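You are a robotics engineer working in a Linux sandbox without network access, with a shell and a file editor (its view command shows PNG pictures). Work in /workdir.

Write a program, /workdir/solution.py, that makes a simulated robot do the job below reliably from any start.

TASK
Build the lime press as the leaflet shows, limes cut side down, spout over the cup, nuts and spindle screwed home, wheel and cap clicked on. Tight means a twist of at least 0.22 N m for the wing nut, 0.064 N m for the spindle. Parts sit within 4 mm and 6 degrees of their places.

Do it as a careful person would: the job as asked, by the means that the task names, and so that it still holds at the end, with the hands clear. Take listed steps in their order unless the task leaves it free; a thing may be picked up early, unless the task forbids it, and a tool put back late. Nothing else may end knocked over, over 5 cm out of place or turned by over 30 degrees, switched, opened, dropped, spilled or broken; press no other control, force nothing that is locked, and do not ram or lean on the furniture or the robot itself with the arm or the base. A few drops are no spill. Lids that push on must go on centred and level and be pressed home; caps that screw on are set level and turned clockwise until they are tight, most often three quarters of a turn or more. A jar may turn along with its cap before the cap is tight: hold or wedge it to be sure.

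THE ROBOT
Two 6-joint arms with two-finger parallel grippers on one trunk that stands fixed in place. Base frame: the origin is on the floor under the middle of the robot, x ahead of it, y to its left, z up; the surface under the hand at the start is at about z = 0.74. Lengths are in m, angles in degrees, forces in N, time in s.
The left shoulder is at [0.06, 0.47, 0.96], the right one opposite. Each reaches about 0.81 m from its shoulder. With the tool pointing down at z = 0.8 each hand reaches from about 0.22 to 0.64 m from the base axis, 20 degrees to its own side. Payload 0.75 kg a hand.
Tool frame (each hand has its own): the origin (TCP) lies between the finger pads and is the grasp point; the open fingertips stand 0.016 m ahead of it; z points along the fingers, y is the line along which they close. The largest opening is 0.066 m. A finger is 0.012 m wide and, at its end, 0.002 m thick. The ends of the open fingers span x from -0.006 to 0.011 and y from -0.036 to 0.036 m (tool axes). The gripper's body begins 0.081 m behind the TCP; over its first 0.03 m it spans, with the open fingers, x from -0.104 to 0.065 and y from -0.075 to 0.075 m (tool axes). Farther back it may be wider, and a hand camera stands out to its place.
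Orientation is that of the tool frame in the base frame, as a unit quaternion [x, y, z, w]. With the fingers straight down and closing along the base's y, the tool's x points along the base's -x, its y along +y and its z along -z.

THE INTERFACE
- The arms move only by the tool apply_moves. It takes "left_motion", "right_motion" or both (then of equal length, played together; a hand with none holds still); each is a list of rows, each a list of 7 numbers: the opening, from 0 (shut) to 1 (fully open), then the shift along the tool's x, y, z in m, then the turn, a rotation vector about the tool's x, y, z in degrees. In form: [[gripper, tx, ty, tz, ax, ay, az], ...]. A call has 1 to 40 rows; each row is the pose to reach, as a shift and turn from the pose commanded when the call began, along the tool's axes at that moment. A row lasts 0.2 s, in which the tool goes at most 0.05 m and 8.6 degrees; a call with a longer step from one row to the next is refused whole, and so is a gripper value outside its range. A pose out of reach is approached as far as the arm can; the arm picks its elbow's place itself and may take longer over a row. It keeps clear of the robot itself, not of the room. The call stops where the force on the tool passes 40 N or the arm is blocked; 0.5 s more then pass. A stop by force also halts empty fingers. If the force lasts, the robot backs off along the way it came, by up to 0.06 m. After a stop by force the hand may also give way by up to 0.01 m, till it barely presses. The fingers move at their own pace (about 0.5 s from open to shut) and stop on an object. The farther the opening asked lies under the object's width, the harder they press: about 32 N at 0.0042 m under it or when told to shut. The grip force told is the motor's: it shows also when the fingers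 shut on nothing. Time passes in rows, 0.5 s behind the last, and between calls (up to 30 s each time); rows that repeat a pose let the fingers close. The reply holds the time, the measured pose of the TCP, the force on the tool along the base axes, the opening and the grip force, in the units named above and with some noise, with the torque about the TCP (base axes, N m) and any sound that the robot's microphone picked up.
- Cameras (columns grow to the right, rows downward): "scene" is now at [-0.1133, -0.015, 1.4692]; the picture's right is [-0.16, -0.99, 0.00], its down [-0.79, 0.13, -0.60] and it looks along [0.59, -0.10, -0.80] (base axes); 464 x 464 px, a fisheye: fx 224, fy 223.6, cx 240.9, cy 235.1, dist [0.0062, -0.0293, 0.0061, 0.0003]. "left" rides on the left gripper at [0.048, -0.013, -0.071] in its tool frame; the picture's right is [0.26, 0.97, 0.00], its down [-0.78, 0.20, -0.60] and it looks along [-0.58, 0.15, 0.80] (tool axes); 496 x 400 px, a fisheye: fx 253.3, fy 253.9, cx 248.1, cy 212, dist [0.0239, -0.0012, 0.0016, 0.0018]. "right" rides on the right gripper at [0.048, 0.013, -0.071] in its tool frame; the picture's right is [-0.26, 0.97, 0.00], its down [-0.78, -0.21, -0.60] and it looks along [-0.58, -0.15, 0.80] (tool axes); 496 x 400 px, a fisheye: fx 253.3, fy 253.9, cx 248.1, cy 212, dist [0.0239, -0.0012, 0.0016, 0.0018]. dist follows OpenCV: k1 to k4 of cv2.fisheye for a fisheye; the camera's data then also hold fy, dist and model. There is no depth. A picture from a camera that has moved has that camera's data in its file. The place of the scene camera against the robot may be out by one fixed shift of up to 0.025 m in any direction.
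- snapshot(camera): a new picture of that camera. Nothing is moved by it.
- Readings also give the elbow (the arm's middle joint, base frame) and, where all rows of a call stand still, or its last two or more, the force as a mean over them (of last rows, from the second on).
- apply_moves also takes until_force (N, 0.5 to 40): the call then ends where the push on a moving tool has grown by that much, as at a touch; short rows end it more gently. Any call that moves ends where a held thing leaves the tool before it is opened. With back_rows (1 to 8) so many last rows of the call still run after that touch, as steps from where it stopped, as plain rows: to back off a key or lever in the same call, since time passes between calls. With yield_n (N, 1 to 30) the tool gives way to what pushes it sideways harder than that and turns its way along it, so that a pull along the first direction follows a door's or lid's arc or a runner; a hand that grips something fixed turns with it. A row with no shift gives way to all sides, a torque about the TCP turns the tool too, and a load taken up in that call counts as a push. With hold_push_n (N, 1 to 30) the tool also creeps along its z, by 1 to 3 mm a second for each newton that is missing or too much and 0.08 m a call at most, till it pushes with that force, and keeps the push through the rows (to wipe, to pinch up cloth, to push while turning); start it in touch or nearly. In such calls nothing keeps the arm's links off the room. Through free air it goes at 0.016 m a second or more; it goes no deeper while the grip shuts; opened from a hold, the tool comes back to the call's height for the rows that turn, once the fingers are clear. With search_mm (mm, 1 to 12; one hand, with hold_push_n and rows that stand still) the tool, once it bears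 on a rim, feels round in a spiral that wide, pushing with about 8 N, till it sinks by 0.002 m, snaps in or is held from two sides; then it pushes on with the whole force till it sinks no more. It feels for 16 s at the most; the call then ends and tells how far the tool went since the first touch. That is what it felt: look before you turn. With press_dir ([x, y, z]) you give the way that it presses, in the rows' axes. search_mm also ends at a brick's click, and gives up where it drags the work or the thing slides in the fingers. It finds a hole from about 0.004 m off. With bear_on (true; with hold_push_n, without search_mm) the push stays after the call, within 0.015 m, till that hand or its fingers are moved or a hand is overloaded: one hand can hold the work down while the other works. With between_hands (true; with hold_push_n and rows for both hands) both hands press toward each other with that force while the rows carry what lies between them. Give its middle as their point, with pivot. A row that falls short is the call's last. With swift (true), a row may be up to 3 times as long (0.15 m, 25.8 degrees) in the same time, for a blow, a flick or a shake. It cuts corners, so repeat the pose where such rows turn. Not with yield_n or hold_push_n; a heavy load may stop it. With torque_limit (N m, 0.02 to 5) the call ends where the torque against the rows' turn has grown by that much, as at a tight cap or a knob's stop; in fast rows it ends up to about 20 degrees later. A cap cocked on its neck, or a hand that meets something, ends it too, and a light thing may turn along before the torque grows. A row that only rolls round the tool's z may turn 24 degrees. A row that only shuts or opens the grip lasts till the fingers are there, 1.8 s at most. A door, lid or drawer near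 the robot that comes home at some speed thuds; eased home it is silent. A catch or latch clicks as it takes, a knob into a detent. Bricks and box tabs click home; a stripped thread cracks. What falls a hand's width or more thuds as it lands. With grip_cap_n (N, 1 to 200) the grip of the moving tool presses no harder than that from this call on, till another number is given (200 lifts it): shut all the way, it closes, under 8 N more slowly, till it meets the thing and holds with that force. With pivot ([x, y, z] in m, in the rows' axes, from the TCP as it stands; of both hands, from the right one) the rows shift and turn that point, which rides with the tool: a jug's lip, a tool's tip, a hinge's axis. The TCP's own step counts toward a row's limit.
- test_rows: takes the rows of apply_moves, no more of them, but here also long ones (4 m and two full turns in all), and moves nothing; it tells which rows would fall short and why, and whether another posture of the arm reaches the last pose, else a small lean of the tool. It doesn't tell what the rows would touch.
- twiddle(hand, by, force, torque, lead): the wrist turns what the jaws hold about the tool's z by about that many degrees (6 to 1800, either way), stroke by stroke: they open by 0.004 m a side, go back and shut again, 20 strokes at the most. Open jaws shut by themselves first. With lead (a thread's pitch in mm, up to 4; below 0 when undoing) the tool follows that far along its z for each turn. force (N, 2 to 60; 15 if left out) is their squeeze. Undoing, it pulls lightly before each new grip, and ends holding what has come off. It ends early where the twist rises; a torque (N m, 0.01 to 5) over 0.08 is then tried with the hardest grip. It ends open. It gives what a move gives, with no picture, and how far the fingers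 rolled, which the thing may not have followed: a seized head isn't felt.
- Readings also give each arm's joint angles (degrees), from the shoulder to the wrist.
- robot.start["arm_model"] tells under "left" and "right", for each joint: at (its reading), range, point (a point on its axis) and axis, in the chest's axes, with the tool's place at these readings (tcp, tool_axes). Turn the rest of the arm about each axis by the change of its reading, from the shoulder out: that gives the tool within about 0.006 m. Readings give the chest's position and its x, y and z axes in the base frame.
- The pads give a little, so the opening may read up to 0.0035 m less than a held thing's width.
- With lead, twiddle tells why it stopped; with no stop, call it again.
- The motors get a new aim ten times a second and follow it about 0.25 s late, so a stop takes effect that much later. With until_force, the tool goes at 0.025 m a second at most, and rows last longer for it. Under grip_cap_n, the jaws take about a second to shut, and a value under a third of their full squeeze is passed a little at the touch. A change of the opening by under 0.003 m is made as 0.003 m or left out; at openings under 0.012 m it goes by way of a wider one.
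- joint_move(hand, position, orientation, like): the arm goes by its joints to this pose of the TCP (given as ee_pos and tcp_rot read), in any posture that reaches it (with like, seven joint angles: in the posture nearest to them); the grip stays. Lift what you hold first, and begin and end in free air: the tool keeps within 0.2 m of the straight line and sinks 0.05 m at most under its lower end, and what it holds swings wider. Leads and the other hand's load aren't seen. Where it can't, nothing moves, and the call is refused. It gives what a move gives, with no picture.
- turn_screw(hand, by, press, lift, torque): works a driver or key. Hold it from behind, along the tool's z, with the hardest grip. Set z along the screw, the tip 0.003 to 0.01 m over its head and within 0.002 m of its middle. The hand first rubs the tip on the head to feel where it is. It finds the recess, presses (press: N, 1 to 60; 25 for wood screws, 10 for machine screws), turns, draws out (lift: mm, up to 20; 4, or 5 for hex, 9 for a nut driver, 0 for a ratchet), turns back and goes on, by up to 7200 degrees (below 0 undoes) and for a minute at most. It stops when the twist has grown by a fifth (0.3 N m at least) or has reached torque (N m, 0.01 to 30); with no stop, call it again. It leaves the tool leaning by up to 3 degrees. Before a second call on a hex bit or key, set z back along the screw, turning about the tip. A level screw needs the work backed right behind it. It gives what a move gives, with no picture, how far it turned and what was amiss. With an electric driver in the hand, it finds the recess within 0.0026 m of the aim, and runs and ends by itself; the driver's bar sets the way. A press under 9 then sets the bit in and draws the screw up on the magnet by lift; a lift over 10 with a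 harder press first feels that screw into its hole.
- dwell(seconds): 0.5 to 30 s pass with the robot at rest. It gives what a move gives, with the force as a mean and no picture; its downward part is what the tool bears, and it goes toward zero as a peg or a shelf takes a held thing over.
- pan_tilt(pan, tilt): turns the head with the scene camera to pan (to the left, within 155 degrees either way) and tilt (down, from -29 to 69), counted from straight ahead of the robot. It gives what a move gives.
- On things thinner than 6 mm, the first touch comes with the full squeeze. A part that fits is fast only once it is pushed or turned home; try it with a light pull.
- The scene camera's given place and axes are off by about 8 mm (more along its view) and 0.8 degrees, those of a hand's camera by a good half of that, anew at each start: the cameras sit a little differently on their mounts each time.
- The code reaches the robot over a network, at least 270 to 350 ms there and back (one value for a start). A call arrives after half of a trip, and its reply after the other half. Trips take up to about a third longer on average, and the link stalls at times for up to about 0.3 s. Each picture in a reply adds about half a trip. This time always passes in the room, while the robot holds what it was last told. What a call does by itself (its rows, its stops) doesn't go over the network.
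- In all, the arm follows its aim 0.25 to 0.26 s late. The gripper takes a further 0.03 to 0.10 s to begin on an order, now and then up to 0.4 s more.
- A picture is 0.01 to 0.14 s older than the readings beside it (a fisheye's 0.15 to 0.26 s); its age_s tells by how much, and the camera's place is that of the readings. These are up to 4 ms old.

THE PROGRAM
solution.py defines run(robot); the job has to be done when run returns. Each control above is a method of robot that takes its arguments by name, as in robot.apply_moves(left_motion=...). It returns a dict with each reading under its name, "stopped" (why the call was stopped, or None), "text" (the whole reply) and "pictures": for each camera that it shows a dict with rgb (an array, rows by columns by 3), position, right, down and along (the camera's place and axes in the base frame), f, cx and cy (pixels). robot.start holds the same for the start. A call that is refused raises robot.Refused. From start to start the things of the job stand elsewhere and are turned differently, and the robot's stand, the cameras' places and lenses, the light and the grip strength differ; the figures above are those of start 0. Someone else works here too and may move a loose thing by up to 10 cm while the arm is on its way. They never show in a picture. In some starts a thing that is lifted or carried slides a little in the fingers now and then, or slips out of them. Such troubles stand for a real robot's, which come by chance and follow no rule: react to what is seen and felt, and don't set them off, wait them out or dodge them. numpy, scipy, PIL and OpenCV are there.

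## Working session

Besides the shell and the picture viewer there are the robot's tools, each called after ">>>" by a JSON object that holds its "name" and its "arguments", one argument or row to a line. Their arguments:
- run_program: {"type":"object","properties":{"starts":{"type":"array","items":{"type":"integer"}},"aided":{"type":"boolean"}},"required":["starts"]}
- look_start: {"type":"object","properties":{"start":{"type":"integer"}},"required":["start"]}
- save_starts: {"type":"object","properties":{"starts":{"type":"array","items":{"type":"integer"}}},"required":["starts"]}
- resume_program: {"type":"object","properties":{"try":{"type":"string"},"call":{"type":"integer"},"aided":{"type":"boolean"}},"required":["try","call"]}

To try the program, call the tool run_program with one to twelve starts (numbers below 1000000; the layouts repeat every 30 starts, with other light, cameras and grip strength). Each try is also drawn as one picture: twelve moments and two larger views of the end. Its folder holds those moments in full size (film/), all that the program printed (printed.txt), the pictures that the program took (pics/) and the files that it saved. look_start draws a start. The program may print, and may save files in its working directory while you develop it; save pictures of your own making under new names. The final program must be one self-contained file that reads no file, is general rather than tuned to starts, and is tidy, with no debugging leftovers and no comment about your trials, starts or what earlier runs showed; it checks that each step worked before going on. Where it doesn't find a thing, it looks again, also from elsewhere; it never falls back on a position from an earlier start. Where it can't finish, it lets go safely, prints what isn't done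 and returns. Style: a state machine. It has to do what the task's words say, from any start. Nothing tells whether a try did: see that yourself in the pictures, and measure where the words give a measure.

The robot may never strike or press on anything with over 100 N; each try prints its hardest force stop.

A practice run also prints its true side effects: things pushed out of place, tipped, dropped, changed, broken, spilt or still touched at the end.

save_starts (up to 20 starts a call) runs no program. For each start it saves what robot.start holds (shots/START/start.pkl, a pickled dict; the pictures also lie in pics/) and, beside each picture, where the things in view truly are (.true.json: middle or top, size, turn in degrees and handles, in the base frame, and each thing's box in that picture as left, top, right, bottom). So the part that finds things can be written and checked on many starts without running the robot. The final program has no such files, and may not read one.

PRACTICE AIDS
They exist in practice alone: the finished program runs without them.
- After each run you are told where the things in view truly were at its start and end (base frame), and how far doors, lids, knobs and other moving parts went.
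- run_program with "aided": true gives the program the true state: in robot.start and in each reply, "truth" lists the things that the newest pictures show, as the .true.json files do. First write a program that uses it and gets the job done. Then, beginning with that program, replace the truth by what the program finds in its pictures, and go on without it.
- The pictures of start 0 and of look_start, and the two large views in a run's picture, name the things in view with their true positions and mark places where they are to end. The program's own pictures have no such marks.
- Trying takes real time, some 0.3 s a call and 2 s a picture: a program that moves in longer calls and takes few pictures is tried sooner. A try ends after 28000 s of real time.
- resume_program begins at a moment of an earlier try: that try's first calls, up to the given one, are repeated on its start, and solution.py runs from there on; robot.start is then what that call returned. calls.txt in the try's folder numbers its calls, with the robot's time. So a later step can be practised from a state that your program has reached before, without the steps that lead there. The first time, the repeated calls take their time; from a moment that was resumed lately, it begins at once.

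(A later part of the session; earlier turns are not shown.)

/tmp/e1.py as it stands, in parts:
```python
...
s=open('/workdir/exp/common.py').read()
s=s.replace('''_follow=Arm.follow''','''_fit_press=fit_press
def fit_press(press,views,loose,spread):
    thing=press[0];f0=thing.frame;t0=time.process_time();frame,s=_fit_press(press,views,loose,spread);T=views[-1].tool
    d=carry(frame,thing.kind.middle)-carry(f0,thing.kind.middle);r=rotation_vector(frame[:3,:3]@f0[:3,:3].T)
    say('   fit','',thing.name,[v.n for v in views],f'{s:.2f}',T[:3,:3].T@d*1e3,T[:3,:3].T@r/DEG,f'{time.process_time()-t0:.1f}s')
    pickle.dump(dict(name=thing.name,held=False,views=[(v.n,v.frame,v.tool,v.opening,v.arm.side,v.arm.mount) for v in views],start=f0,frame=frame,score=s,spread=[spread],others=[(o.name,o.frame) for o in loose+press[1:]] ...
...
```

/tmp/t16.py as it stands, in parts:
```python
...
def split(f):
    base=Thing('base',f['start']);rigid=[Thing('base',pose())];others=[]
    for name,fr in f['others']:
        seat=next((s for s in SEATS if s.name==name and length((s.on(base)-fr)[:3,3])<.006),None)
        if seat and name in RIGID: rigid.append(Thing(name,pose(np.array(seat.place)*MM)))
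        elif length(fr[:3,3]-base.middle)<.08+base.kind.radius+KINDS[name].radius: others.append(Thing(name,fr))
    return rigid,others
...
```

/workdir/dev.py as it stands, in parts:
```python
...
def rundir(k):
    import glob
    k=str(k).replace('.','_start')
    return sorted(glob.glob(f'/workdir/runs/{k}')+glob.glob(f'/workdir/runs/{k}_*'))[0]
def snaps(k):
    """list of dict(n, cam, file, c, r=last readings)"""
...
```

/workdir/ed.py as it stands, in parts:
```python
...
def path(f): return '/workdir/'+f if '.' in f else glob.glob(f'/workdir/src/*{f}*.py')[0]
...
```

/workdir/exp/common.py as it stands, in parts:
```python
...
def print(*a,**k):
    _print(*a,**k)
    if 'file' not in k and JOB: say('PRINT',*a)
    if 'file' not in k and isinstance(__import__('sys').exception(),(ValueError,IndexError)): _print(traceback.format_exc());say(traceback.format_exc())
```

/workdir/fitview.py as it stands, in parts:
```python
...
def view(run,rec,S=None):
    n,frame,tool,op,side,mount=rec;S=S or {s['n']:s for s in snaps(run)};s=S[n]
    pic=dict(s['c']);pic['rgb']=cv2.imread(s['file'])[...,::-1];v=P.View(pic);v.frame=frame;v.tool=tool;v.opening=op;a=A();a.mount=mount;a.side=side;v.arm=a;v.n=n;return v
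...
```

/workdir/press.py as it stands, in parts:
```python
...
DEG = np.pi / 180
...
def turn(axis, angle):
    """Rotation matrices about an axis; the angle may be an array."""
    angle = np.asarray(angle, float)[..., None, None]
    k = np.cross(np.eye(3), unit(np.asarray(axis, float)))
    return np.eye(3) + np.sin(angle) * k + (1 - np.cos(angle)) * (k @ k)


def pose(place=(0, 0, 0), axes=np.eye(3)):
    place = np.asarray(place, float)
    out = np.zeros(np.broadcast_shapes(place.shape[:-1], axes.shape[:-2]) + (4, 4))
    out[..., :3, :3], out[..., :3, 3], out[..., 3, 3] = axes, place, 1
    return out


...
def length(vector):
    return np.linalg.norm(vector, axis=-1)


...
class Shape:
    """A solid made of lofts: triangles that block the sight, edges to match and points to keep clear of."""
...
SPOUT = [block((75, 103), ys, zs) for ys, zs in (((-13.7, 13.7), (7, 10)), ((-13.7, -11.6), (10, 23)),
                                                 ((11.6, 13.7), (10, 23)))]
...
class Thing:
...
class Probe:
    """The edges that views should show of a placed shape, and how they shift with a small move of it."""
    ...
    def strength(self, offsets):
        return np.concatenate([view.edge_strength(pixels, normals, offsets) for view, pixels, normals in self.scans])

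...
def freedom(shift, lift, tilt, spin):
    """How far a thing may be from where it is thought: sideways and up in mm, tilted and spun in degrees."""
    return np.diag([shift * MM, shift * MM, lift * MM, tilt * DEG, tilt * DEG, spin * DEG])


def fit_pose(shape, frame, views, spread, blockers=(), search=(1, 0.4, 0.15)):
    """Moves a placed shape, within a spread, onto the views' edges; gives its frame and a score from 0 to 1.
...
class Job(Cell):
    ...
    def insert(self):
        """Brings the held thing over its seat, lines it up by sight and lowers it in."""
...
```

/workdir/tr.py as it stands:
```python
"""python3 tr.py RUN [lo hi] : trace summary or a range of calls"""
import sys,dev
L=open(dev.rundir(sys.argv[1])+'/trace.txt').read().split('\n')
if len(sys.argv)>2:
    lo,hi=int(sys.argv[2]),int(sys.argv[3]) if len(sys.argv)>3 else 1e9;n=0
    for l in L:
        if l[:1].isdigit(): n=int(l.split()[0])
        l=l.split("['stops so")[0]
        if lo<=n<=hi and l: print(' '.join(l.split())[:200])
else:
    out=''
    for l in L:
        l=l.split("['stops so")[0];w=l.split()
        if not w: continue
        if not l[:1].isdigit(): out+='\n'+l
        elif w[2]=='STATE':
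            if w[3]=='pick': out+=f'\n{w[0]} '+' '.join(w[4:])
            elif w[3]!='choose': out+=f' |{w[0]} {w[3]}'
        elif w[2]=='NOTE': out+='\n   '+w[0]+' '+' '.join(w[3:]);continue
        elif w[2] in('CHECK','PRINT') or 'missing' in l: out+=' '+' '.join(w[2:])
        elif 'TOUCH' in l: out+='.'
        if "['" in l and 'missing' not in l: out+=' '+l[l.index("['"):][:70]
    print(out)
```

View /workdir/tmp/a.png

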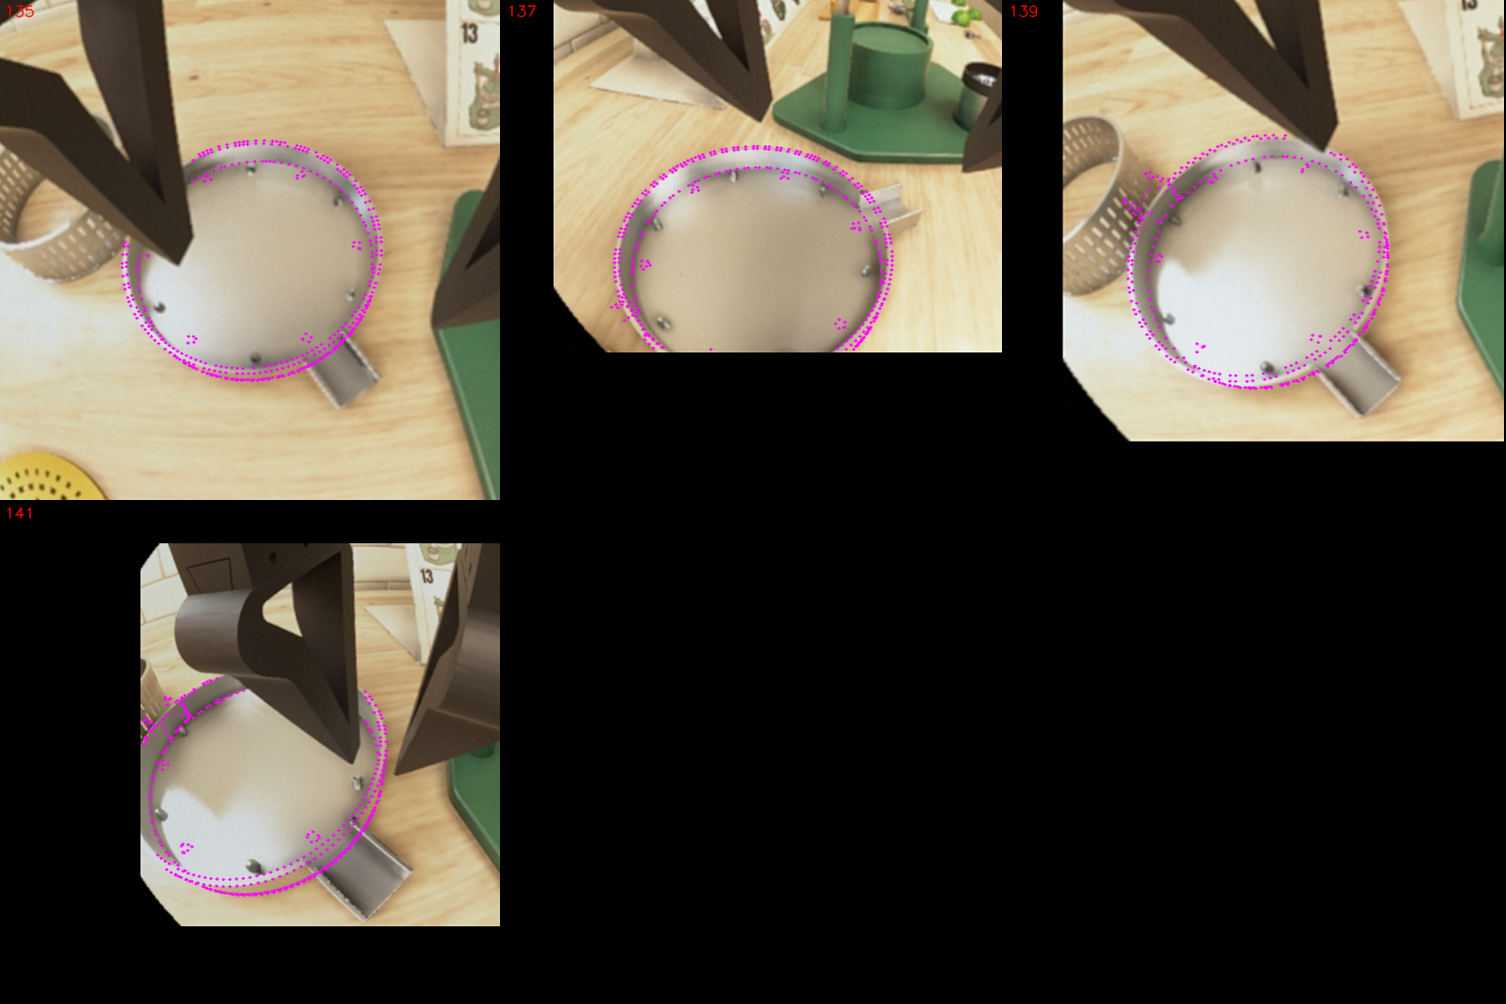

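```bash
cd /workdir && cat src/40_fit.py; cat /tmp/t16.py; cat ck.py; cat off.py
```

```text
# ---------------------------------------------------------------- fitting shapes to pictures

def hidden_by(things, eye, points):
    hidden = np.zeros(len(points), bool)
    for thing in things:
        back = inverse(thing.frame)
        hidden |= thing.kind.hides(carry(back, eye), carry(back, points))
    return hidden


class Group:
    """Things that move together, as one shape in the frame of the first."""

    def __init__(self, things):
        self.middle, self.small = things[0].kind.middle, False
        self.parts = [Thing(thing.name, inverse(things[0].frame) @ thing.frame) for thing in things]

    def placed(self, frame):
        return [Thing(part.name, frame @ part.frame) for part in self.parts]

    def outline(self, eye):
        outlines = [(part.frame, *part.kind.outline(carry(inverse(part.frame), eye))) for part in self.parts]
        return (np.concatenate([carry(frame, points) for frame, points, _ in outlines]),
                np.concatenate([steps @ frame[:3, :3].T for frame, _, steps in outlines]))

    def hides(self, eye, points):
        return hidden_by(self.parts, eye, points)


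def seen_edges(shape, frame, view, blockers=(), most=260):
    """Where a placed shape's edges show: their points, pixels and normals in the picture."""
    eye = carry(inverse(frame), view.eye)
    local, steps = shape.outline(eye)
    points = carry(frame, local)
    pixels = view.pixels(points)
    along = view.pixels(carry(frame, local + 0.1 * steps)) - pixels
    run = np.cumsum(10 * length(along) * view.shows(pixels))
    kept = np.diff(np.floor(run / max(1.5, run.max(initial=0) / most / 1.3)), prepend=0) > 0
    kept[kept] = ~shape.hides(eye, local[kept])
    kept[kept] = ~hidden_by([*blockers, *view.load], view.eye, points[kept])
    return points[kept], pixels[kept], unit(along[kept])[:, ::-1] * [-1, 1]


class Probe:
    """The edges that views should show of a placed shape, and how they shift with a small move of it."""

    def __init__(self, shape, frame, views, blockers, most=260):
        self.frame, self.pivot, self.scans, slopes = frame, carry(frame, shape.middle), [], [np.zeros((0, 6))]
        for view in views:
            points, pixels, normals = seen_edges(shape, frame, view, blockers, most)
            if len(points):
                shift = ((view.pixels(points + 1e-4 * np.eye(3)[:, None]) - pixels) * normals).sum(-1).T / 1e-4
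                slopes.append(np.hstack([shift, np.cross(points - self.pivot, shift)]))
                self.scans.append((view, pixels, normals))
        self.slope = np.concatenate(slopes)

    def strength(self, offsets):
        return np.concatenate([view.edge_strength(pixels, normals, offsets) for view, pixels, normals in self.scans])

    def moved(self, step):
        return pose(self.pivot) @ twist(step) @ pose(-self.pivot) @ self.frame

    def best_move(self, spread, tries=1200):
        """Of many random moves within a spread (6 x n), the one that puts the most edges on edges, and its merit."""
        draws = np.random.default_rng(0).uniform(-1, 1, (spread.shape[1], tries))
        draws[:, 0] = 0
        shifts = (self.slope @ spread).astype(np.float32) @ draws.astype(np.float32)
        reach = float(np.clip(np.percentile(np.abs(shifts[:, :50]).max(1), 90), 2, 60))
        strength = self.strength(np.linspace(-reach, reach, 2 * int(reach) + 21)).astype(np.float32)
        count = strength.shape[1]
        strength = cv2.GaussianBlur(strength, (0, 1), count / 30) - cv2.GaussianBlur(strength, (0, 1), count / 8)
        index = np.clip((shifts / reach + 1) * (count - 1) / 2 + 0.5, 0, count - 1).astype(np.int32)
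        merit = np.take_along_axis(strength, index, 1).sum(0) / (len(index) + 15)
        return spread @ draws[:, merit.argmax()], merit.max()

    def refined(self, spread, gone):
        """The move onto the nearest edges and their agreement with it; gone is the move made so far."""
        offsets = np.arange(-3, 3.01, 0.2)
        strength = self.strength(offsets)
        peaks = np.where((strength >= np.roll(strength, 1, 1)) & (strength > np.roll(strength, -1, 1)), strength, 0)
        peaks[:, [0, -1]] = 0
        slope, x = self.slope @ spread, np.zeros(spread.shape[1])
        made = np.linalg.lstsq(spread, gone, rcond=None)[0]
        for window in (1.5, 1.2, 1.0, 0.8, 0.7, 0.7):
            votes = peaks * np.exp(-0.5 * ((offsets - (slope @ x)[:, None]) / window) ** 2)
            weighted = slope.T * votes.max(1) ** 2
            doubt = 2 + 0.08 * (votes.max(1) ** 2).sum()
            x = np.linalg.solve(weighted @ slope + doubt * np.eye(len(x)),
                                weighted @ offsets[votes.argmax(1)] - doubt * made)
        return spread @ x, votes.max(1)

    def weakest(self, agreement):
        """What the agreement would add up to if all edges did as badly as those of the worst direction."""
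        total, directions = 0, turn(Z, np.arange(0, 180, 15) * DEG)[:, :2, 0].T
        for _, _, normals in self.scans:
            weights, own, agreement = (normals @ directions) ** 4, agreement[:len(normals)], agreement[len(normals):]
            total += len(own) * (own @ weights / (weights.sum(0) + 1e-9)).min()
        return total


def freedom(shift, lift, tilt, spin):
    """How far a thing may be from where it is thought: sideways and up in mm, tilted and spun in degrees."""
    return np.diag([shift * MM, shift * MM, lift * MM, tilt * DEG, tilt * DEG, spin * DEG])


def fit_pose(shape, frame, views, spread, blockers=(), search=(1, 0.4, 0.15)):
    """Moves a placed shape, within a spread, onto the views' edges; gives its frame and a score from 0 to 1.
    A small steel part has no telling colour, so its edges have to agree all round."""
    gone = np.zeros(6)
    for share in (*search, None, None):
        probe = Probe(shape, frame, views, blockers, 260 if share is None else 120)
        if len(probe.slope) < 12:
            return frame, 0.0
        if share is None:
            step, agreement = probe.refined(spread, gone)
        else:
            step, _ = probe.best_move(spread * share)
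        frame, gone = probe.moved(step), gone + step
    most = 1.5 * probe.weakest(agreement) if shape.small and shape.colour == "steel" else np.inf
    return frame, min(agreement.sum(), most) / (len(agreement) + 15)
import sys; sys.path.insert(0,'/workdir')
import numpy as np, fitview as fv, off, re, glob, os, time
from press import *
from dev import snaps
np.set_printoptions(precision=1,suppress=True,linewidth=200)
class Group:
    small=False
    def __init__(self,parts):
        self.parts,self.middle=parts,parts[0].kind.middle
    def outline(self,eye):
        outlines=[part.kind.outline(carry(inverse(part.frame),eye)) for part in self.parts]
        return (np.concatenate([carry(part.frame,p) for part,(p,_) in zip(self.parts,outlines)]),
                np.concatenate([s@part.frame[:3,:3].T for part,(_,s) in zip(self.parts,outlines)]))
    def hides(self,eye,points): return hidden_by(self.parts,eye,points)
def cases(run,pick):
    d=fv.rundir(run);L=open(d+'/trace.txt').read().split('\n');F=fv.fits(run);S={s['n']:s for s in snaps(run)}
    st={}
    for l in L:
        w=l.split()
        if len(w)>3 and w[2]=='STATE': st[int(w[0])]=' '.join(w[3:6])
    ks=sorted(st);held={}
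    for f in F:
        n=f['views'][-1][0];s=st[max([k for k in ks if k<n] or [ks[0]])]
        if f['held']: held[n]=Thing(f['name'],f['frame'])
        if f['name']=='base' and pick(n,s,f):
            views=[fv.view(run,r,S) for r in f['views']]
            for v in views: v.load=[held[v.n]] if v.n in held else []
            yield n,s,f,views
RIGID=('sleeve','crossbar','washer')
def split(f):
    base=Thing('base',f['start']);rigid=[Thing('base',pose())];others=[]
    for name,fr in f['others']:
        seat=next((s for s in SEATS if s.name==name and length((s.on(base)-fr)[:3,3])<.006),None)
        if seat and name in RIGID: rigid.append(Thing(name,pose(np.array(seat.place)*MM)))
        elif length(fr[:3,3]-base.middle)<.08+base.kind.radius+KINDS[name].radius: others.append(Thing(name,fr))
    return rigid,others
if __name__=='__main__':
  for run,ns in (('043.53',(644,790,792,817)),('043.52',(767,878,880,999))):
    for n,s,f,views in cases(run,lambda n,s,f:n in ns):
        tops=np.array([(0,-93.8,195),(0,93.8,195)])*1e-3;t=views[-1].tool
        i=length(carry(f['frame'],tops)-t[:3,3]).argmin();top=tops[i]
        rigid,others=split(f);G=Group(rigid);allo=others+[Thing(r.name,f['start']@r.frame) for r in rigid[1:]]
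        print(run,n,s,'start',carry(f['start'],top)*1e3,'old',carry(f['frame'],top)*1e3,round(f['score'],2),[r.name for r in rigid])
        for name,sh,o in (('base',KINDS['base'],allo),('group',G,others)):
            for sp in (freedom(2.5,2,.4,.5),freedom(8,4,.7,2)):
                t0=time.time();fr,sc=fit_pose(sh,f['start'],views,sp,o)
                fr2,sc2=fit_pose(KINDS['base'],fr,views,freedom(1.2,1,.2,.3),allo)
                print('   ',name,carry(fr,top)*1e3,round(sc,2),'->',carry(fr2,top)*1e3,round(sc2,2),round(time.time()-t0,2))
"""load a checkpoint into a robot-less Job:  from ck import *; job=load('036',1074)"""
import pickle,dev,press as P,numpy as np,glob
from press import *
np.set_printoptions(precision=3,suppress=True,linewidth=200)
class R:
    Refused=Exception
    start=pickle.load(open('/workdir/shots/0/start.pkl','rb'))
def load(run,n):
    job=Job(R());dev.CLASSES.update(Arm=Arm,Thing=Thing,Transfer=Transfer,Grasp=Grasp,View=View)
    class Un(pickle.Unpickler):
        def persistent_load(s,p): return job.robot if p=='robot' else SEATS[p[1]] if p[0]=='seat' else GRASPS[p[1]][p[2]%len(GRASPS[p[1]])]
    name,d=Un(open(f'{dev.rundir(run)}/ck_{n}.pkl','rb')).load();job.__dict__.update(d);job.state=name;[a.__dict__.setdefault("snags",[]) for a in job.arms]
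    return job
def cks(run): return sorted(int(f.split('_')[-1][:-4]) for f in glob.glob(f'{dev.rundir(run)}/ck_*.pkl'))
"""offline replay helpers"""
import sys,pickle,glob,json,cv2,numpy as np
sys.path.insert(0,'/workdir')
import press as P
from dev import readlog,rundir,snaps
np.set_printoptions(precision=3,suppress=True,linewidth=170)
class Fake:
    def __init__(s,run):
        s.dir=rundir(run);s.log=readlog(s.dir);s.start=s.log[0][3]
        for c,p in s.start['pictures'].items(): p['rgb']=cv2.imread(f'{s.dir}/pics/000_{c}.png')[...,::-1]
def load(run,arms=None,lo=0,hi=1e9):
    f=None if arms else Fake(run)
    arms=arms or [P.Arm(f,'left'),P.Arm(f,'right')];views=[]
    for s in snaps(run):
        if not lo<=s['n']<=hi: continue
        pic=dict(s['c']);pic['rgb']=cv2.imread(s['file'])[...,::-1]
        if s['cam']=='scene': v=P.View(pic)
        else:
            a=arms[s['cam']=='right'];a.take_reading(s['r']);v=P.View(pic,a)
        v.n=s['n'];views.append(v)
    return arms,views
def truth(start):
    out=[]
    for t in json.load(open(f'/workdir/shots/{start%30}/pics/000_scene.true.json')) if 0 else []: pass
    return out
import os
def calibrated(run,extra=None,hi=40):
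    """arms and views of a survey run, calibration cached"""
    arms,views=load(run,hi=hi);f=f'/workdir/tmp/cal_{os.path.basename(rundir(run))}.pkl'
    if not os.path.exists(f):
        P.calibrate(arms,views);pickle.dump(([(a.offset,a.sag,a.mount) for a in arms],[v.frame for v in views]),open(f,'wb'))
    c,fr=pickle.load(open(f,'rb'))
    for a,(o,s,m) in zip(arms,c): a.offset,a.sag,a.mount=o,s,m
    for v,k in zip(views,fr): v.locate();v.frame=k
    return arms,views
def rect(v,o,ex,ey,w,h,s):
    """picture laid on the plane through o (centre), ex to the right, ey up; w,h in mm; s px/mm"""
    gx=(np.arange(int(w*s))+.5)/s-w/2;gy=h/2-(np.arange(int(h*s))+.5)/s
    pts=np.array(o)+(gx[None,:,None]*np.array(ex)+gy[:,None,None]*np.array(ey))*1e-3
    return cv2.remap(np.ascontiguousarray(v.rgb[...,::-1]),v.pixels(pts).astype(np.float32),None,cv2.INTER_CUBIC)
def tile(ims,cols,out='/workdir/tmp/a.png'):
    H=max(i.shape[0] for i in ims);W=max(i.shape[1] for i in ims)
    ims=[np.pad(i,((0,H-i.shape[0]+2),(0,W-i.shape[1]+2),(0,0))) for i in ims];cols=min(cols,len(ims))
    while len(ims)%cols: ims.append(ims[0]*0)
    cv2.imwrite(out,np.vstack([np.hstack(ims[i:i+cols]) for i in range(0,len(ims),cols)]))
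def label(im,t): cv2.putText(im,str(t),(4,16),0,0.5,(0,0,255),1,cv2.LINE_AA);return im
def things(start):
    seen={}
    for f in glob.glob(f'/workdir/shots/{start%30}/pics/*.true.json'):
        for t in json.load(open(f))['things']: seen[(t['name'],tuple(t['centre']))]=t
    return list(seen.values())
def tri(pairs):
    A=np.zeros((3,3));b=np.zeros(3)
    for v,uv in pairs:
        r=v.frame[:3,:3]@v.local_rays(np.array(uv,float));M=np.eye(3)-np.outer(r,r);A+=M;b+=M@v.eye
    return np.linalg.solve(A,b)
def overlay(v,items,c=None,w=None,size=420,blockers=()):
    """crop about c (w metres wide) with the edges of items=[(shape,frame)]"""
    im=np.ascontiguousarray(v.rgb[...,::-1])
    if c is None: u0=np.array([248,200.]);half=248
    else: u0=v.pixels(np.array(c));half=max(12,w/2*253/P.length(np.array(c)-v.eye))
    k=size/2/half;M=np.array([[-k,0,size/2+k*u0[0]],[0,-k,size/2+k*u0[1]]])
    out=cv2.warpAffine(im,M,(size,size),flags=cv2.INTER_CUBIC)
    for i,(sh,f) in enumerate(items):
        _,px,_=P.seen_edges(sh,f,v,list(blockers)+[P.Thing(next(n for n,k in P.KINDS.items() if k is it[0]),it[1]) for j,it in enumerate(items) if j!=i],400)
        for p in px@M[:,:2].T+M[:,2]: cv2.circle(out,tuple(np.round(p*16).astype(int).tolist()),14,(255,0,255),-1,cv2.LINE_AA,4)
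    return label(out,getattr(v,'n',''))
def survey_run(k):
    return os.path.basename([d for d in sorted(glob.glob(f'/workdir/runs/0*_start{k}')) if os.path.basename(d)[:3] in ('007','011','012','013')][0])
def ck(run,n):
    """job dict of a checkpoint"""
    import dev
    dev.CLASSES.update(Arm=P.Arm,Thing=P.Thing,Transfer=P.Transfer,Grasp=P.Grasp,View=P.View)
    class Un(pickle.Unpickler):
        def persistent_load(s,p): return None if p=='robot' else P.SEATS[p[1]] if p[0]=='seat' else P.GRASPS[p[1]][p[2]]
    return Un(open(f'{rundir(run)}/ck_{n}.pkl','rb')).load()[1]
```

```bash
cd /workdir && cat exp/full.py; cat build.py; cat cfg.sh; ls exp; cat fitview.py
```

```text
def run(robot):
    job,state,cfg=begin(robot)
    def stop(job,state):
        return state.__name__==cfg.get('at','insert') and job.transfer.thing.name==cfg.get('until') or job.troubles>cfg.get('troubles',99) or job.robot.n>cfg.get('calls',1e9)
    drive(job,state,stop)
    import resource
    print('clock',job.arms[0].reply['clock'],'calls',job.robot.n,'cpu',round(time.process_time()),'real',round(time.time()-T0),'MB',resource.getrusage(resource.RUSAGE_SELF).ru_maxrss//1024)
import glob,sys
src=''.join(open(f).read() for f in sorted(glob.glob('/workdir/src/*.py')))
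open('/workdir/press.py','w').write(src)
if len(sys.argv)>1:
    if sys.argv[1]=='final': open('/workdir/solution.py','w').write(src)
    else: open('/workdir/solution.py','w').write(src+'\n\nimport sys; sys.path.insert(0,"/workdir")\n'+open('/workdir/exp/common.py').read()+open(sys.argv[1]).read())
echo "$1" > /workdir/tmp/cfg.json; cd /workdir && python3 build.py ${2:-exp/full.py}
close0.py
common.py
drag.py
fric.py
fric2.py
fric3.py
full.py
prec.py
selfie.py
survey.py
x1.py
x2.py
x3.py
x4.py
"""python3 fitview.py RUN n1,n2,.. [name] [width_m] : pictures with fitted overlay (fit whose last view is n)"""
import sys,pickle,cv2,numpy as np,off,press as P
from dev import rundir,snaps
def fits(run):
    f=open(rundir(run)+'/fits.pkl','rb');out=[]
    while True:
        try: out.append(pickle.load(f))
        except EOFError: return out
class A: pass
def view(run,rec,S=None):
    n,frame,tool,op,side,mount=rec;S=S or {s['n']:s for s in snaps(run)};s=S[n]
    pic=dict(s['c']);pic['rgb']=cv2.imread(s['file'])[...,::-1];v=P.View(pic);v.frame=frame;v.tool=tool;v.opening=op;a=A();a.mount=mount;a.side=side;v.arm=a;v.n=n;return v
if __name__=='__main__':
    import os;os.system('rm -f /workdir/tmp/a.png')
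    run=sys.argv[1];F=fits(run);ims=[];name=sys.argv[3] if len(sys.argv)>3 else None;w=float(sys.argv[4]) if len(sys.argv)>4 else None
    plain=len(sys.argv)>5
    for n in map(int,sys.argv[2].split(',')):
        n=min({v[0] for f in F for v in f['views']},key=lambda k:abs(k-n))
        fs=[f for f in F if n in [v[0] for v in f['views']]];fs=[f for f in fs if f['views'][-1][0]==n] or fs
        last={}
        for f in fs: last[f['name'],f['held']]=f
        v=view(run,next(r for r in fs[0]['views'] if r[0]==n));items=[(P.KINDS[f['name']],f['frame']) for f in last.values()]
        c=[P.carry(f['frame'],P.KINDS[f['name']].middle) for f in last.values() if f['name']==name]
        ims.append(off.overlay(v,items,c[0] if c else None,w,size=500))
        if plain: ims.append(off.overlay(v,[],c[0] if c else None,w,size=500))
    off.tile(ims,3 if not plain else 4)
```

```bash
cd /workdir && python3 build.py && cat > /tmp/t20.py <<'EOF'
import sys; sys.path.insert(0,'/workdir')
import numpy as np, fitview as fv, glob, time
from press import *
from dev import snaps
np.set_printoptions(precision=2,suppress=True,linewidth=200)
def states(run):
    st={}
    for l in open(fv.rundir(run)+'/trace.txt'):
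        w=l.split()
        if len(w)>3 and w[2]=='STATE': st[int(w[0])]=w[3]
    return st
def peaks(pan,views,near):
    spout, frames = Shape(*SPOUT), pan.frame @ pose(axes=turn(Z, np.arange(0, 360, 3) * DEG))
    probes = [Probe(spout, frame, views, near, 80) for frame in frames]
    scores = np.array([probe.strength(np.arange(-1.5, 2)).max(1).sum() / (len(probe.slope) + 30) if probe.scans else 0 for probe in probes])
    out=[];s=scores.copy()
    for _ in range(4):
        i=s.argmax();out.append((i*3,scores[i],frames[i]));s[(i+np.arange(-5,6))%120]=-1
    return out
for d in sorted(glob.glob('/workdir/runs/04[34]_start*')):
    run=d.split('/')[-1].replace('_start','.');F=fv.fits(run);S={s['n']:s for s in snaps(run)};st=states(run);ks=sorted(st);done=set();c=0
    for f in F:
        if f['name']!='pan' or f['held'] or len(f['views'])!=2: continue
        n=f['views'][-1][0];s=st[max([k for k in ks if k<n] or [ks[0]])]
        if s not in('choose','check') or n in done: continue
        done.add(n);c+=1
        if c>2: break
        views=[fv.view(run,r,S) for r in f['views']]
        for v in views: v.load=[]
        pan=Thing('pan',f['frame']);near=[Thing(a,b) for a,b in f['others'] if a!='pan' and length(b[:3,3]-pan.middle)<.25]
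        t=time.time();pk=peaks(pan,views,near)
        fits=[fit_pose(pan.kind,fr,views,freedom(1.5,1,.5,3),near)[1] for _,_,fr in pk]
        print(run,n,s,' | '.join(f'{a:3d} {b:.2f} {c_:.2f}' for (a,b,_),c_ in zip(pk,fits)),'' if np.argmax(fits)==0 else '<<<',round(time.time()-t,1),flush=True)
EOF
python3 /tmp/t20.py
```

```text
043.42 76 choose   0 0.41 0.27 | 222 0.23 0.24 | 342 0.22 0.23 |  18 0.20 0.24  0.5
043.42 197 choose   0 0.43 0.23 |  99 0.23 0.20 | 342 0.21 0.19 |  18 0.20 0.20  0.5
043.43 46 choose   0 0.53 0.32 |  66 0.30 0.28 |  18 0.27 0.26 |  99 0.25 0.28  0.8
043.43 147 choose   0 0.51 0.33 |  18 0.26 0.24 | 108 0.23 0.26 | 342 0.22 0.24  0.9
043.44 52 choose   0 0.47 0.32 |  66 0.26 0.29 | 114 0.22 0.30 |  18 0.21 0.28  0.9
043.45 46 choose   0 0.46 0.27 | 225 0.26 0.24 |  63 0.26 0.25 | 342 0.21 0.24  0.7
043.45 150 choose   0 0.47 0.27 |  18 0.24 0.24 |  63 0.23 0.25 | 234 0.21 0.22  0.4
043.48 87 choose   0 0.49 0.33 | 222 0.31 0.27 |  99 0.28 0.27 |  18 0.25 0.26  0.5
043.48 205 choose   0 0.48 0.33 | 204 0.36 0.31 |  18 0.29 0.28 | 186 0.26 0.30  0.4
043.49 113 choose   0 0.46 0.31 | 228 0.26 0.26 |  66 0.24 0.27 |  18 0.22 0.27  0.5
043.49 138 check   0 0.59 0.37 | 342 0.32 0.29 |  18 0.28 0.30 | 129 0.25 0.33  0.6
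043.51 151 choose   0 0.41 0.36 | 294 0.22 0.30 |  18 0.20 0.27 |  93 0.19 0.31  0.9
043.51 178 check   0 0.61 0.41 |  18 0.31 0.31 | 342 0.30 0.32 | 135 0.24 0.36  1.0
043.52 46 choose   0 0.36 0.35 | 258 0.27 0.34 |  96 0.24 0.28 | 276 0.21 0.31  0.7
043.52 165 choose 351 0.38 0.38 | 285 0.26 0.32 |  90 0.25 0.32 |  12 0.23 0.29  0.7
043.53 42 choose   0 0.47 0.35 | 207 0.46 0.32 |  18 0.26 0.31 |  84 0.22 0.28  0.5
043.53 143 choose   0 0.49 0.39 |  18 0.32 0.31 | 288 0.27 0.33 | 252 0.25 0.34  0.5
043.54 46 choose   0 0.45 0.31 | 225 0.27 0.27 | 105 0.24 0.25 |  18 0.23 0.27  0.6
043.54 164 choose   0 0.42 0.33 | 213 0.38 0.30 |  18 0.27 0.29 |  63 0.25 0.28  0.5
043.56 42 choose   0 0.49 0.34 |  18 0.23 0.27 | 237 0.22 0.28 |  90 0.22 0.30  0.7
043.56 144 choose   0 0.42 0.33 | 195 0.26 0.29 | 246 0.25 0.27 |  81 0.23 0.26  0.6
044.57 76 choose   0 0.45 0.29 |  69 0.25 0.24 | 273 0.24 0.23 | 120 0.23 0.24  0.7
044.57 201 choose   0 0.44 0.30 | 231 0.29 0.25 | 204 0.24 0.25 |  63 0.23 0.28  0.5
044.60 46 choose   0 0.44 0.31 | 267 0.29 0.27 | 249 0.27 0.27 |  60 0.25 0.29  0.9
044.60 131 choose   0 0.42 0.42 |  18 0.28 0.35 | 255 0.23 0.37 | 342 0.23 0.35  0.4
044.63 88 choose   0 0.51 0.32 | 276 0.29 0.24 |  63 0.29 0.28 |  18 0.27 0.27  0.8
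044.63 213 choose   9 0.50 0.33 | 234 0.31 0.25 | 252 0.26 0.26 |  27 0.24 0.26  0.7
044.68 161 choose   0 0.47 0.32 | 216 0.25 0.28 |  18 0.24 0.27 |  99 0.23 0.28  0.8
044.68 195 check   0 0.60 0.37 | 279 0.35 0.29 |  18 0.31 0.31 | 342 0.29 0.29  1.0
044.76 42 choose   0 0.50 0.36 |  63 0.28 0.31 |  18 0.24 0.30 |  81 0.23 0.31  0.8
044.76 162 choose   0 0.48 0.36 | 279 0.24 0.28 | 243 0.23 0.29 |  24 0.21 0.28  0.8
044.77 52 choose   0 0.46 0.30 | 273 0.25 0.23 |  18 0.23 0.25 |  96 0.23 0.26  0.7
044.77 137 choose 207 0.44 0.28 |   0 0.42 0.32 |  18 0.28 0.27 | 225 0.25 0.28 <<< 0.9
044.78 83 choose   0 0.56 0.37 | 102 0.26 0.28 |  84 0.25 0.27 | 276 0.25 0.28  0.8
044.78 202 choose   0 0.42 0.36 |  18 0.26 0.30 |  51 0.24 0.29 |  69 0.23 0.30  0.7
044.79 107 choose   0 0.49 0.34 |  18 0.24 0.30 |  60 0.24 0.30 | 102 0.22 0.29  0.9
044.79 133 check   0 0.60 0.40 | 342 0.31 0.32 |  18 0.29 0.32 | 117 0.24 0.36  1.0
044.80 42 choose   0 0.45 0.31 |  18 0.26 0.26 | 114 0.24 0.28 | 240 0.23 0.26  0.7
044.80 232 choose   0 0.44 0.32 | 246 0.28 0.27 | 273 0.25 0.25 | 153 0.24 0.28  0.8
044.85 165 choose   0 0.35 0.33 |  57 0.27 0.29 | 261 0.25 0.31 |  18 0.21 0.27  0.4
044.85 191 check   0 0.53 0.38 |  18 0.39 0.31 | 342 0.34 0.32 | 171 0.28 0.34  0.5
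044.88 94 choose   0 0.43 0.33 |  18 0.27 0.27 | 342 0.27 0.27 | 225 0.21 0.30  0.4
044.88 212 choose   0 0.34 0.30 |  18 0.29 0.25 |  42 0.26 0.24 | 240 0.23 0.28  0.5
```

```bash
cd /workdir && for r in 68 76; do grep -nE "turn_pan|CHECK pan" runs/044_start$r/trace.txt | cut -c1-140; done; python3 tr.py 044.68 172 225 | cut -c1-150
```

```text
214:195 486s/725 CHECK pan [-0.2 -0.9  1.1] [-0.1 -0.1 -3.9] True
289:247 597s/803 CHECK pan [-0.5 -0.9  0.8] [-0.1  0.  -4.2] False
291:247 597s/803 STATE turn_pan left pan seat None
301:256 617s/813 PRINT turn_pan: the pan isn't gripped
319:266 640s/829 CHECK pan [-0.2 -0.7  0.4] [-0.1 -0.1 -4.1] False
321:266 640s/829 STATE turn_pan left pan seat None
330:274 658s/838 PRINT turn_pan: the pan isn't gripped
348:284 678s/850 CHECK pan [-0.6 -0.7  0.2] [-0.1 -0.1 -3.9] True
566:452 1051s/1057 CHECK pan [-0.2 -0.8  0.5] [-0.2 -0.2 -3.9] True
209:189 472s/761 CHECK pan [2.5 1.4 1. ] [ 0.4 -0.6  0.1] False
211:189 472s/761 STATE turn_pan left pan seat None
220:197 491s/769 PRINT turn_pan: the pan isn't gripped
238:207 513s/783 CHECK pan [ 1.7  1.  -0.1] [ 0.4 -0.1  0.6] True
291:242 591s/836 CHECK pan [1.5 0.5 0.7] [-0.3  0.1  0.6] True
340:275 664s/883 CHECK pan [1.6 0.7 0.2] [ 0.1 -0.1  0.5] True
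533:420 995s/1064 CHECK pan [2.5 1.8 0.7] [ 0.8 -0.4  0.2] False
535:420 995s/1064 STATE turn_pan left pan seat None
545:429 1015s/1073 PRINT turn_pan: the pan isn't gripped
563:439 1037s/1084 CHECK pan [2.1 1.2 0.6] [ 0.4 -0.2  0.2] True
172 449s/691 l 22 [426.7 261.7 870.5] err [ 3.3 -0.4 -0.1] [-0.2 0.5 0.9] F [ 0.7 -0.4 1.1] op2.4
173 449s/693 fit HELD pan [173] 0.32 [-0.3 0.3 -0.6] [-0.4 1.7 -3.7] 0.1s
173 449s/693 fit base [173] 0.49 [-0.3 0. -0.1] [ 0.1 -0. -0. ] 0.1s
174 452s/695 l 4 [431.1 261.6 852.2] err [ 1.7 -0.2 0.6] [-0.2 0.2 0.7] F [ 0.1 -0.7 2. ] op2.4
175 452s/696 fit HELD pan [175] 0.30 [-0.2 0.1 -0.2] [ 0.3 -0.1 -0.2] 0.1s
175 452s/696 fit base [173, 175] 0.57 [ 0. 0. -0.1] [0. 0. 0.] 0.3s
176 454s/697 l 2 [431.2 261.4 848.9] err [2.2 1.1 1.9] [-0.3 0.4 0.4] F [-5. 4.2 0.8] op2.4
177 456s/698 l 1 [431.2 261.4 845.9] err [-0.5 -0.7 0. ] [ 0.2 -0.1 0.3] F [-0.2 -0.4 2.6] op2.4
178 457s/699 l 1 [431.2 261.4 845.9] err [ 0. -0. 0.8] [-0.1 -0.1 -0.1] F [ 1.5 -1.2 -1.1] op2.4
179 459s/701 l 4 TOUCH [431.2 261.4 837.4] err [-1.5 -0.4 -2.1] [-0.1 -0.2 0.1] F [-1.6 0.1 6.6] op2.4
180 459s/703 fit HELD pan [180] 0.32 [-0.2 0. -2.4] [ 3.7 -0.3 1.7] 0.1s
181 461s/705 l 2 [428.1 260.6 853.5] err [1.2 0.3 0.7] [-0.1 -0.1 0.2] F [ 1.1 0.5 -7.8] op2.4
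182 461s/706 fit HELD pan [182] 0.32 [-0. -0.1 -0.2] [ 0.2 -0.4 -0.2] 0.1s
182 461s/707 fit base [173, 182] 0.57 [-0. 0. -0.] [0. 0. 0.] 0.3s
183 464s/708 l 3 [431.5 261.6 848.9] err [-0.4 -0.5 0.5] [-0.2 -0. 0.1] F [ 8.4 -5.8 -6.6] op2.4
184 465s/710 l 2 [431.5 261.6 845.9] err [-0.6 0.3 0.4] [ 0.1 0.1 -0.1] F [ 1. -0.5 1.7] op2.4
185 466s/710 l 1 [431.5 261.6 845.9] err [0.5 1. 0.5] [-0.2 0.3 0.1] F [ 2.3 -1.3 -5.1] op2.4
186 468s/711 l 1 [431.5 261.6 845.9] err [ 0.6 -0.4 0.3] [0.1 0.1 0.2] F [ 6.1 -4.1 -6.2] op2.4
187 470s/712 l 5 TOUCH [431.5 261.6 837.4] err [-0.2 -1. -1.5] [ 0.2 -0.1 0.1] F [-0.3 -0.4 5. ] op2.4
188 470s/713 fit HELD pan [188] 0.27 [-0.4 -0.1 -1.6] [ 1.2 -1.1 -0.2] 0.1s
189 472s/714 l 1 TOUCH [431.5 261.6 836.4] err [-0.2 -0.9 -2. ] [ 0.2 -0.1 0. ] F [-0.5 -0.1 3.8] op2.4
190 474s/715 l open 9.7 -> 8.7 sq0 moved [-0.7 0.2 -0.3]
191 476s/716 l 4 [431.6 260.8 869.9] err [-1.2 -0.4 -2. ] [ 0.4 -0.4 -0.4] F [ 0.6 -0.7 -5. ] op8.7
191 476s/716 STATE check left pan seat w3 lean20
192 481s/718 l 14 [362.7 230.4 953.9] err [ 0.3 0.2 -0.3] [-0.2 -0.1 -0.5] F [-6.8 4.4 -1.3] op66.0
194 486s/721 l 15 [396. 269.4 937.4] err [-0.3 1.5 -1.5] [-0.1 0.1 -0.2] F [-0.3 0.7 3. ] op66.0
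195 486s/723 fit pan [193, 195] 0.37 [ 2.7 0.5 -0. ] [2.5 0.8 2.5] 0.3s
195 486s/724 fit pan [193, 195] 0.37 [0. 0.1 0.3] [ 0. -0. 0.1] 0.1s
195 486s/724 fit base [193, 195] 0.44 [0.1 0.5 0.2] [-0. -0.1 0.1] 0.3s
195 486s/725 fit pan [193, 195] 0.39 [0. 0.1 0.4] [ 0. -0.1 0. ] 0.1s
195 486s/725 CHECK pan [-0.2 -0.9 1.1] [-0.1 -0.1 -3.9] True
195 486s/725 STATE choose
195 486s/726 STATE pick left ring seat w4 lean10
196 495s/730 l 24 [628.6 488.4 830.8] err [-0.4 1.1 -3.6] [-0.1 -0.4 -0.1] F [ 2.4 -0.3 3.8] op66.0
197 495s/731 fit ring [197] 0.55 [-0. 0.9 -0.1] [-0. 0. 0.] 0.1s
198 497s/732 l 4 [650.4 510.3 815.8] err [ 0.2 1.2 -3.4] [-0.3 -0.3 -0.1] F [2.3 0.2 1.8] op17.1
199 497s/734 fit ring [197, 199] 0.56 [0. 0.1 0. ] [ 0. -0. -0.] 0.1s
200 500s/735 l 2 [650.5 510.4 811.8] err [-0.6 1.6 -2.5] [-0.4 -0.4 -0.1] F [-9.5 -1.4 2.5] op17.1
201 502s/735 l 6 [650.5 510.4 791.5] err [ 0.3 -0.5 -0.5] [-0.1 -0. -0.1] F [-0.7 0.2 2.5] op17.1
202 504s/736 l 3 TOUCH [650.5 510.4 787.5] err [-1.3 -0.3 -0.5] [-0.1 -0. 0. ] F [-14.1 -2.1 2.1] op17.1
203 505s/737 l open 0.0 -> 3.0 sq33 moved [-0.2 0.8 0.2]
204 507s/738 l 4 [651.7 509.7 813.1] err [ 2.6 -2.7 7.9] [ 0.8 0.6 -0.3] F [ 2.1 0.3 -6.5] op3.0
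204 507s/738 STATE insert left ring seat w4 lean10
205 515s/743 l 32 [376.2 171.1 899.5] err [ 1. -1.2 1.6] [0.1 0.3 0.2] F [ 1.5 -0.2 2.4] op3.0
206 515s/745 fit HELD ring [206] 0.53 [-2.3 -0.1 0.7] [ 0.2 0. -0. ] 0.1s
206 515s/745 fit base [206] 0.52 [ 0.6 -0.4 -0.3] [-0. 0. -0.] 0.2s
206 515s/745 fit pan [206] 0.36 [-0.7 0. 0.2] [ 0. -0. 0.] 0.0s
207 518s/747 l 6 [389.5 153.4 880.8] err [-0.8 -0.5 0.6] [ 0.1 0.3 -0. ] F [ 0. -1.2 1.5] op3.0
208 518s/748 fit HELD ring [208] 0.53 [-2.3 -0.1 0.7] [ 0.2 0. -0. ] 0.1s
208 518s/749 fit base [206, 208] 0.60 [-0.4 -0.1 -0.1] [-0.1 0.1 0. ] 0.4s
208 518s/750 fit pan [206, 208] 0.37 [-0. 0. 0.1] [-0. -0. 0.] 0.1s
209 521s/751 l 2 [389.7 152.9 877.4] err [-0.4 -0.1 0.5] [ 0.3 0.3 -0.1] F [0.3 0.6 1.4] op3.0
210 522s/752 l 2 [389.7 152.9 874.4] err [-0.2 -0. 1.4] [-0.1 0. -0.1] F [ 1.3 -0.3 3. ] op3.0
211 524s/753 l 4 TOUCH [389.7 152.9 865.9] err [-0. 0. 0.3] [-0.2 -0. -0.1] F [ 0. -1.3 1.7] op3.0
212 524s/754 fit HELD ring [212] 0.50 [-2.2 -0.1 0.7] [ 0.3 0.1 -0. ] 0.1s
213 526s/755 l 1 TOUCH [389.7 152.9 863.9] err [-0.1 -0.2 -0.9] [-0.2 -0.1 -0.1] F [ 1.4 -1.3 5.3] op3.0
214 528s/756 l open 10.5 -> 9.9 sq0 moved [-0.7 0.3 -0.1]
215 531s/757 l 4 [390.2 152.5 897. ] err [-0.7 0.5 0.2] [-0. -0. 0.1] F [ 0.5 -1. -5.1] op9.9
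215 531s/757 STATE check left ring seat w4 lean10
216 532s/758 l open 66.0 -> 65.7 sq0 moved [-0.3 0.5 -2. ]
218 535s/760 l 5 [367.3 134.7 904. ] err [-0.1 -0. -0.8] [-0.1 -0.3 0.2] F [ 3.2 -4. -3.1] op65.7
219 535s/761 fit base [217, 219] 0.50 [0.2 0.3 0. ] [ 0.1 0. -0.1] 0.4s
219 535s/761 fit ring [217, 219] 0.52 [-0.4 0.6 -0.1] [-0. 0.1 0. ] 0.1s
219 535s/761 CHECK ring [-0.6 0.3 0.2] [-0.1 0. -0. ] True
219 535s/761 STATE choose
219 535s/762 STATE pick left sieve seat w11 lean0
220 545s/765 l 31 [457.5 574. 805. ] err [-0.3 1.8 -0.3] [-0.2 -0.1 -0.5] F [ 2.1 -0.1 3.6] op65.7
221 545s/767 fit sieve [221] 0.48 [-0.9 0.3 0.6] [ 0. -0.1 -0. ] 0.1s
222 548s/768 l 5 [466.1 545.5 790. ] err [ 0.1 -1.7 -0.5] [-0.2 0. 0.1] F [ 2. -0.9 3.3] op24.9
223 548s/769 fit sieve [221, 223] 0.48 [ 0.1 -0. 0. ] [-0. -0. -0.] 0.1s
224 550s/770 l 2 [465.9 545.4 785.4] err [0.1 0.3 0.6] [-0.2 0.3 -0.1] F [0.3 0. 2.5] op24.9
225 552s/771 l 5 [465.9 545.4 767.4] err [-0.5 0.2 -0.3] [-0.2 0.2 -0. ] F [ 2.1 -0.5 3.4] op24.9
```

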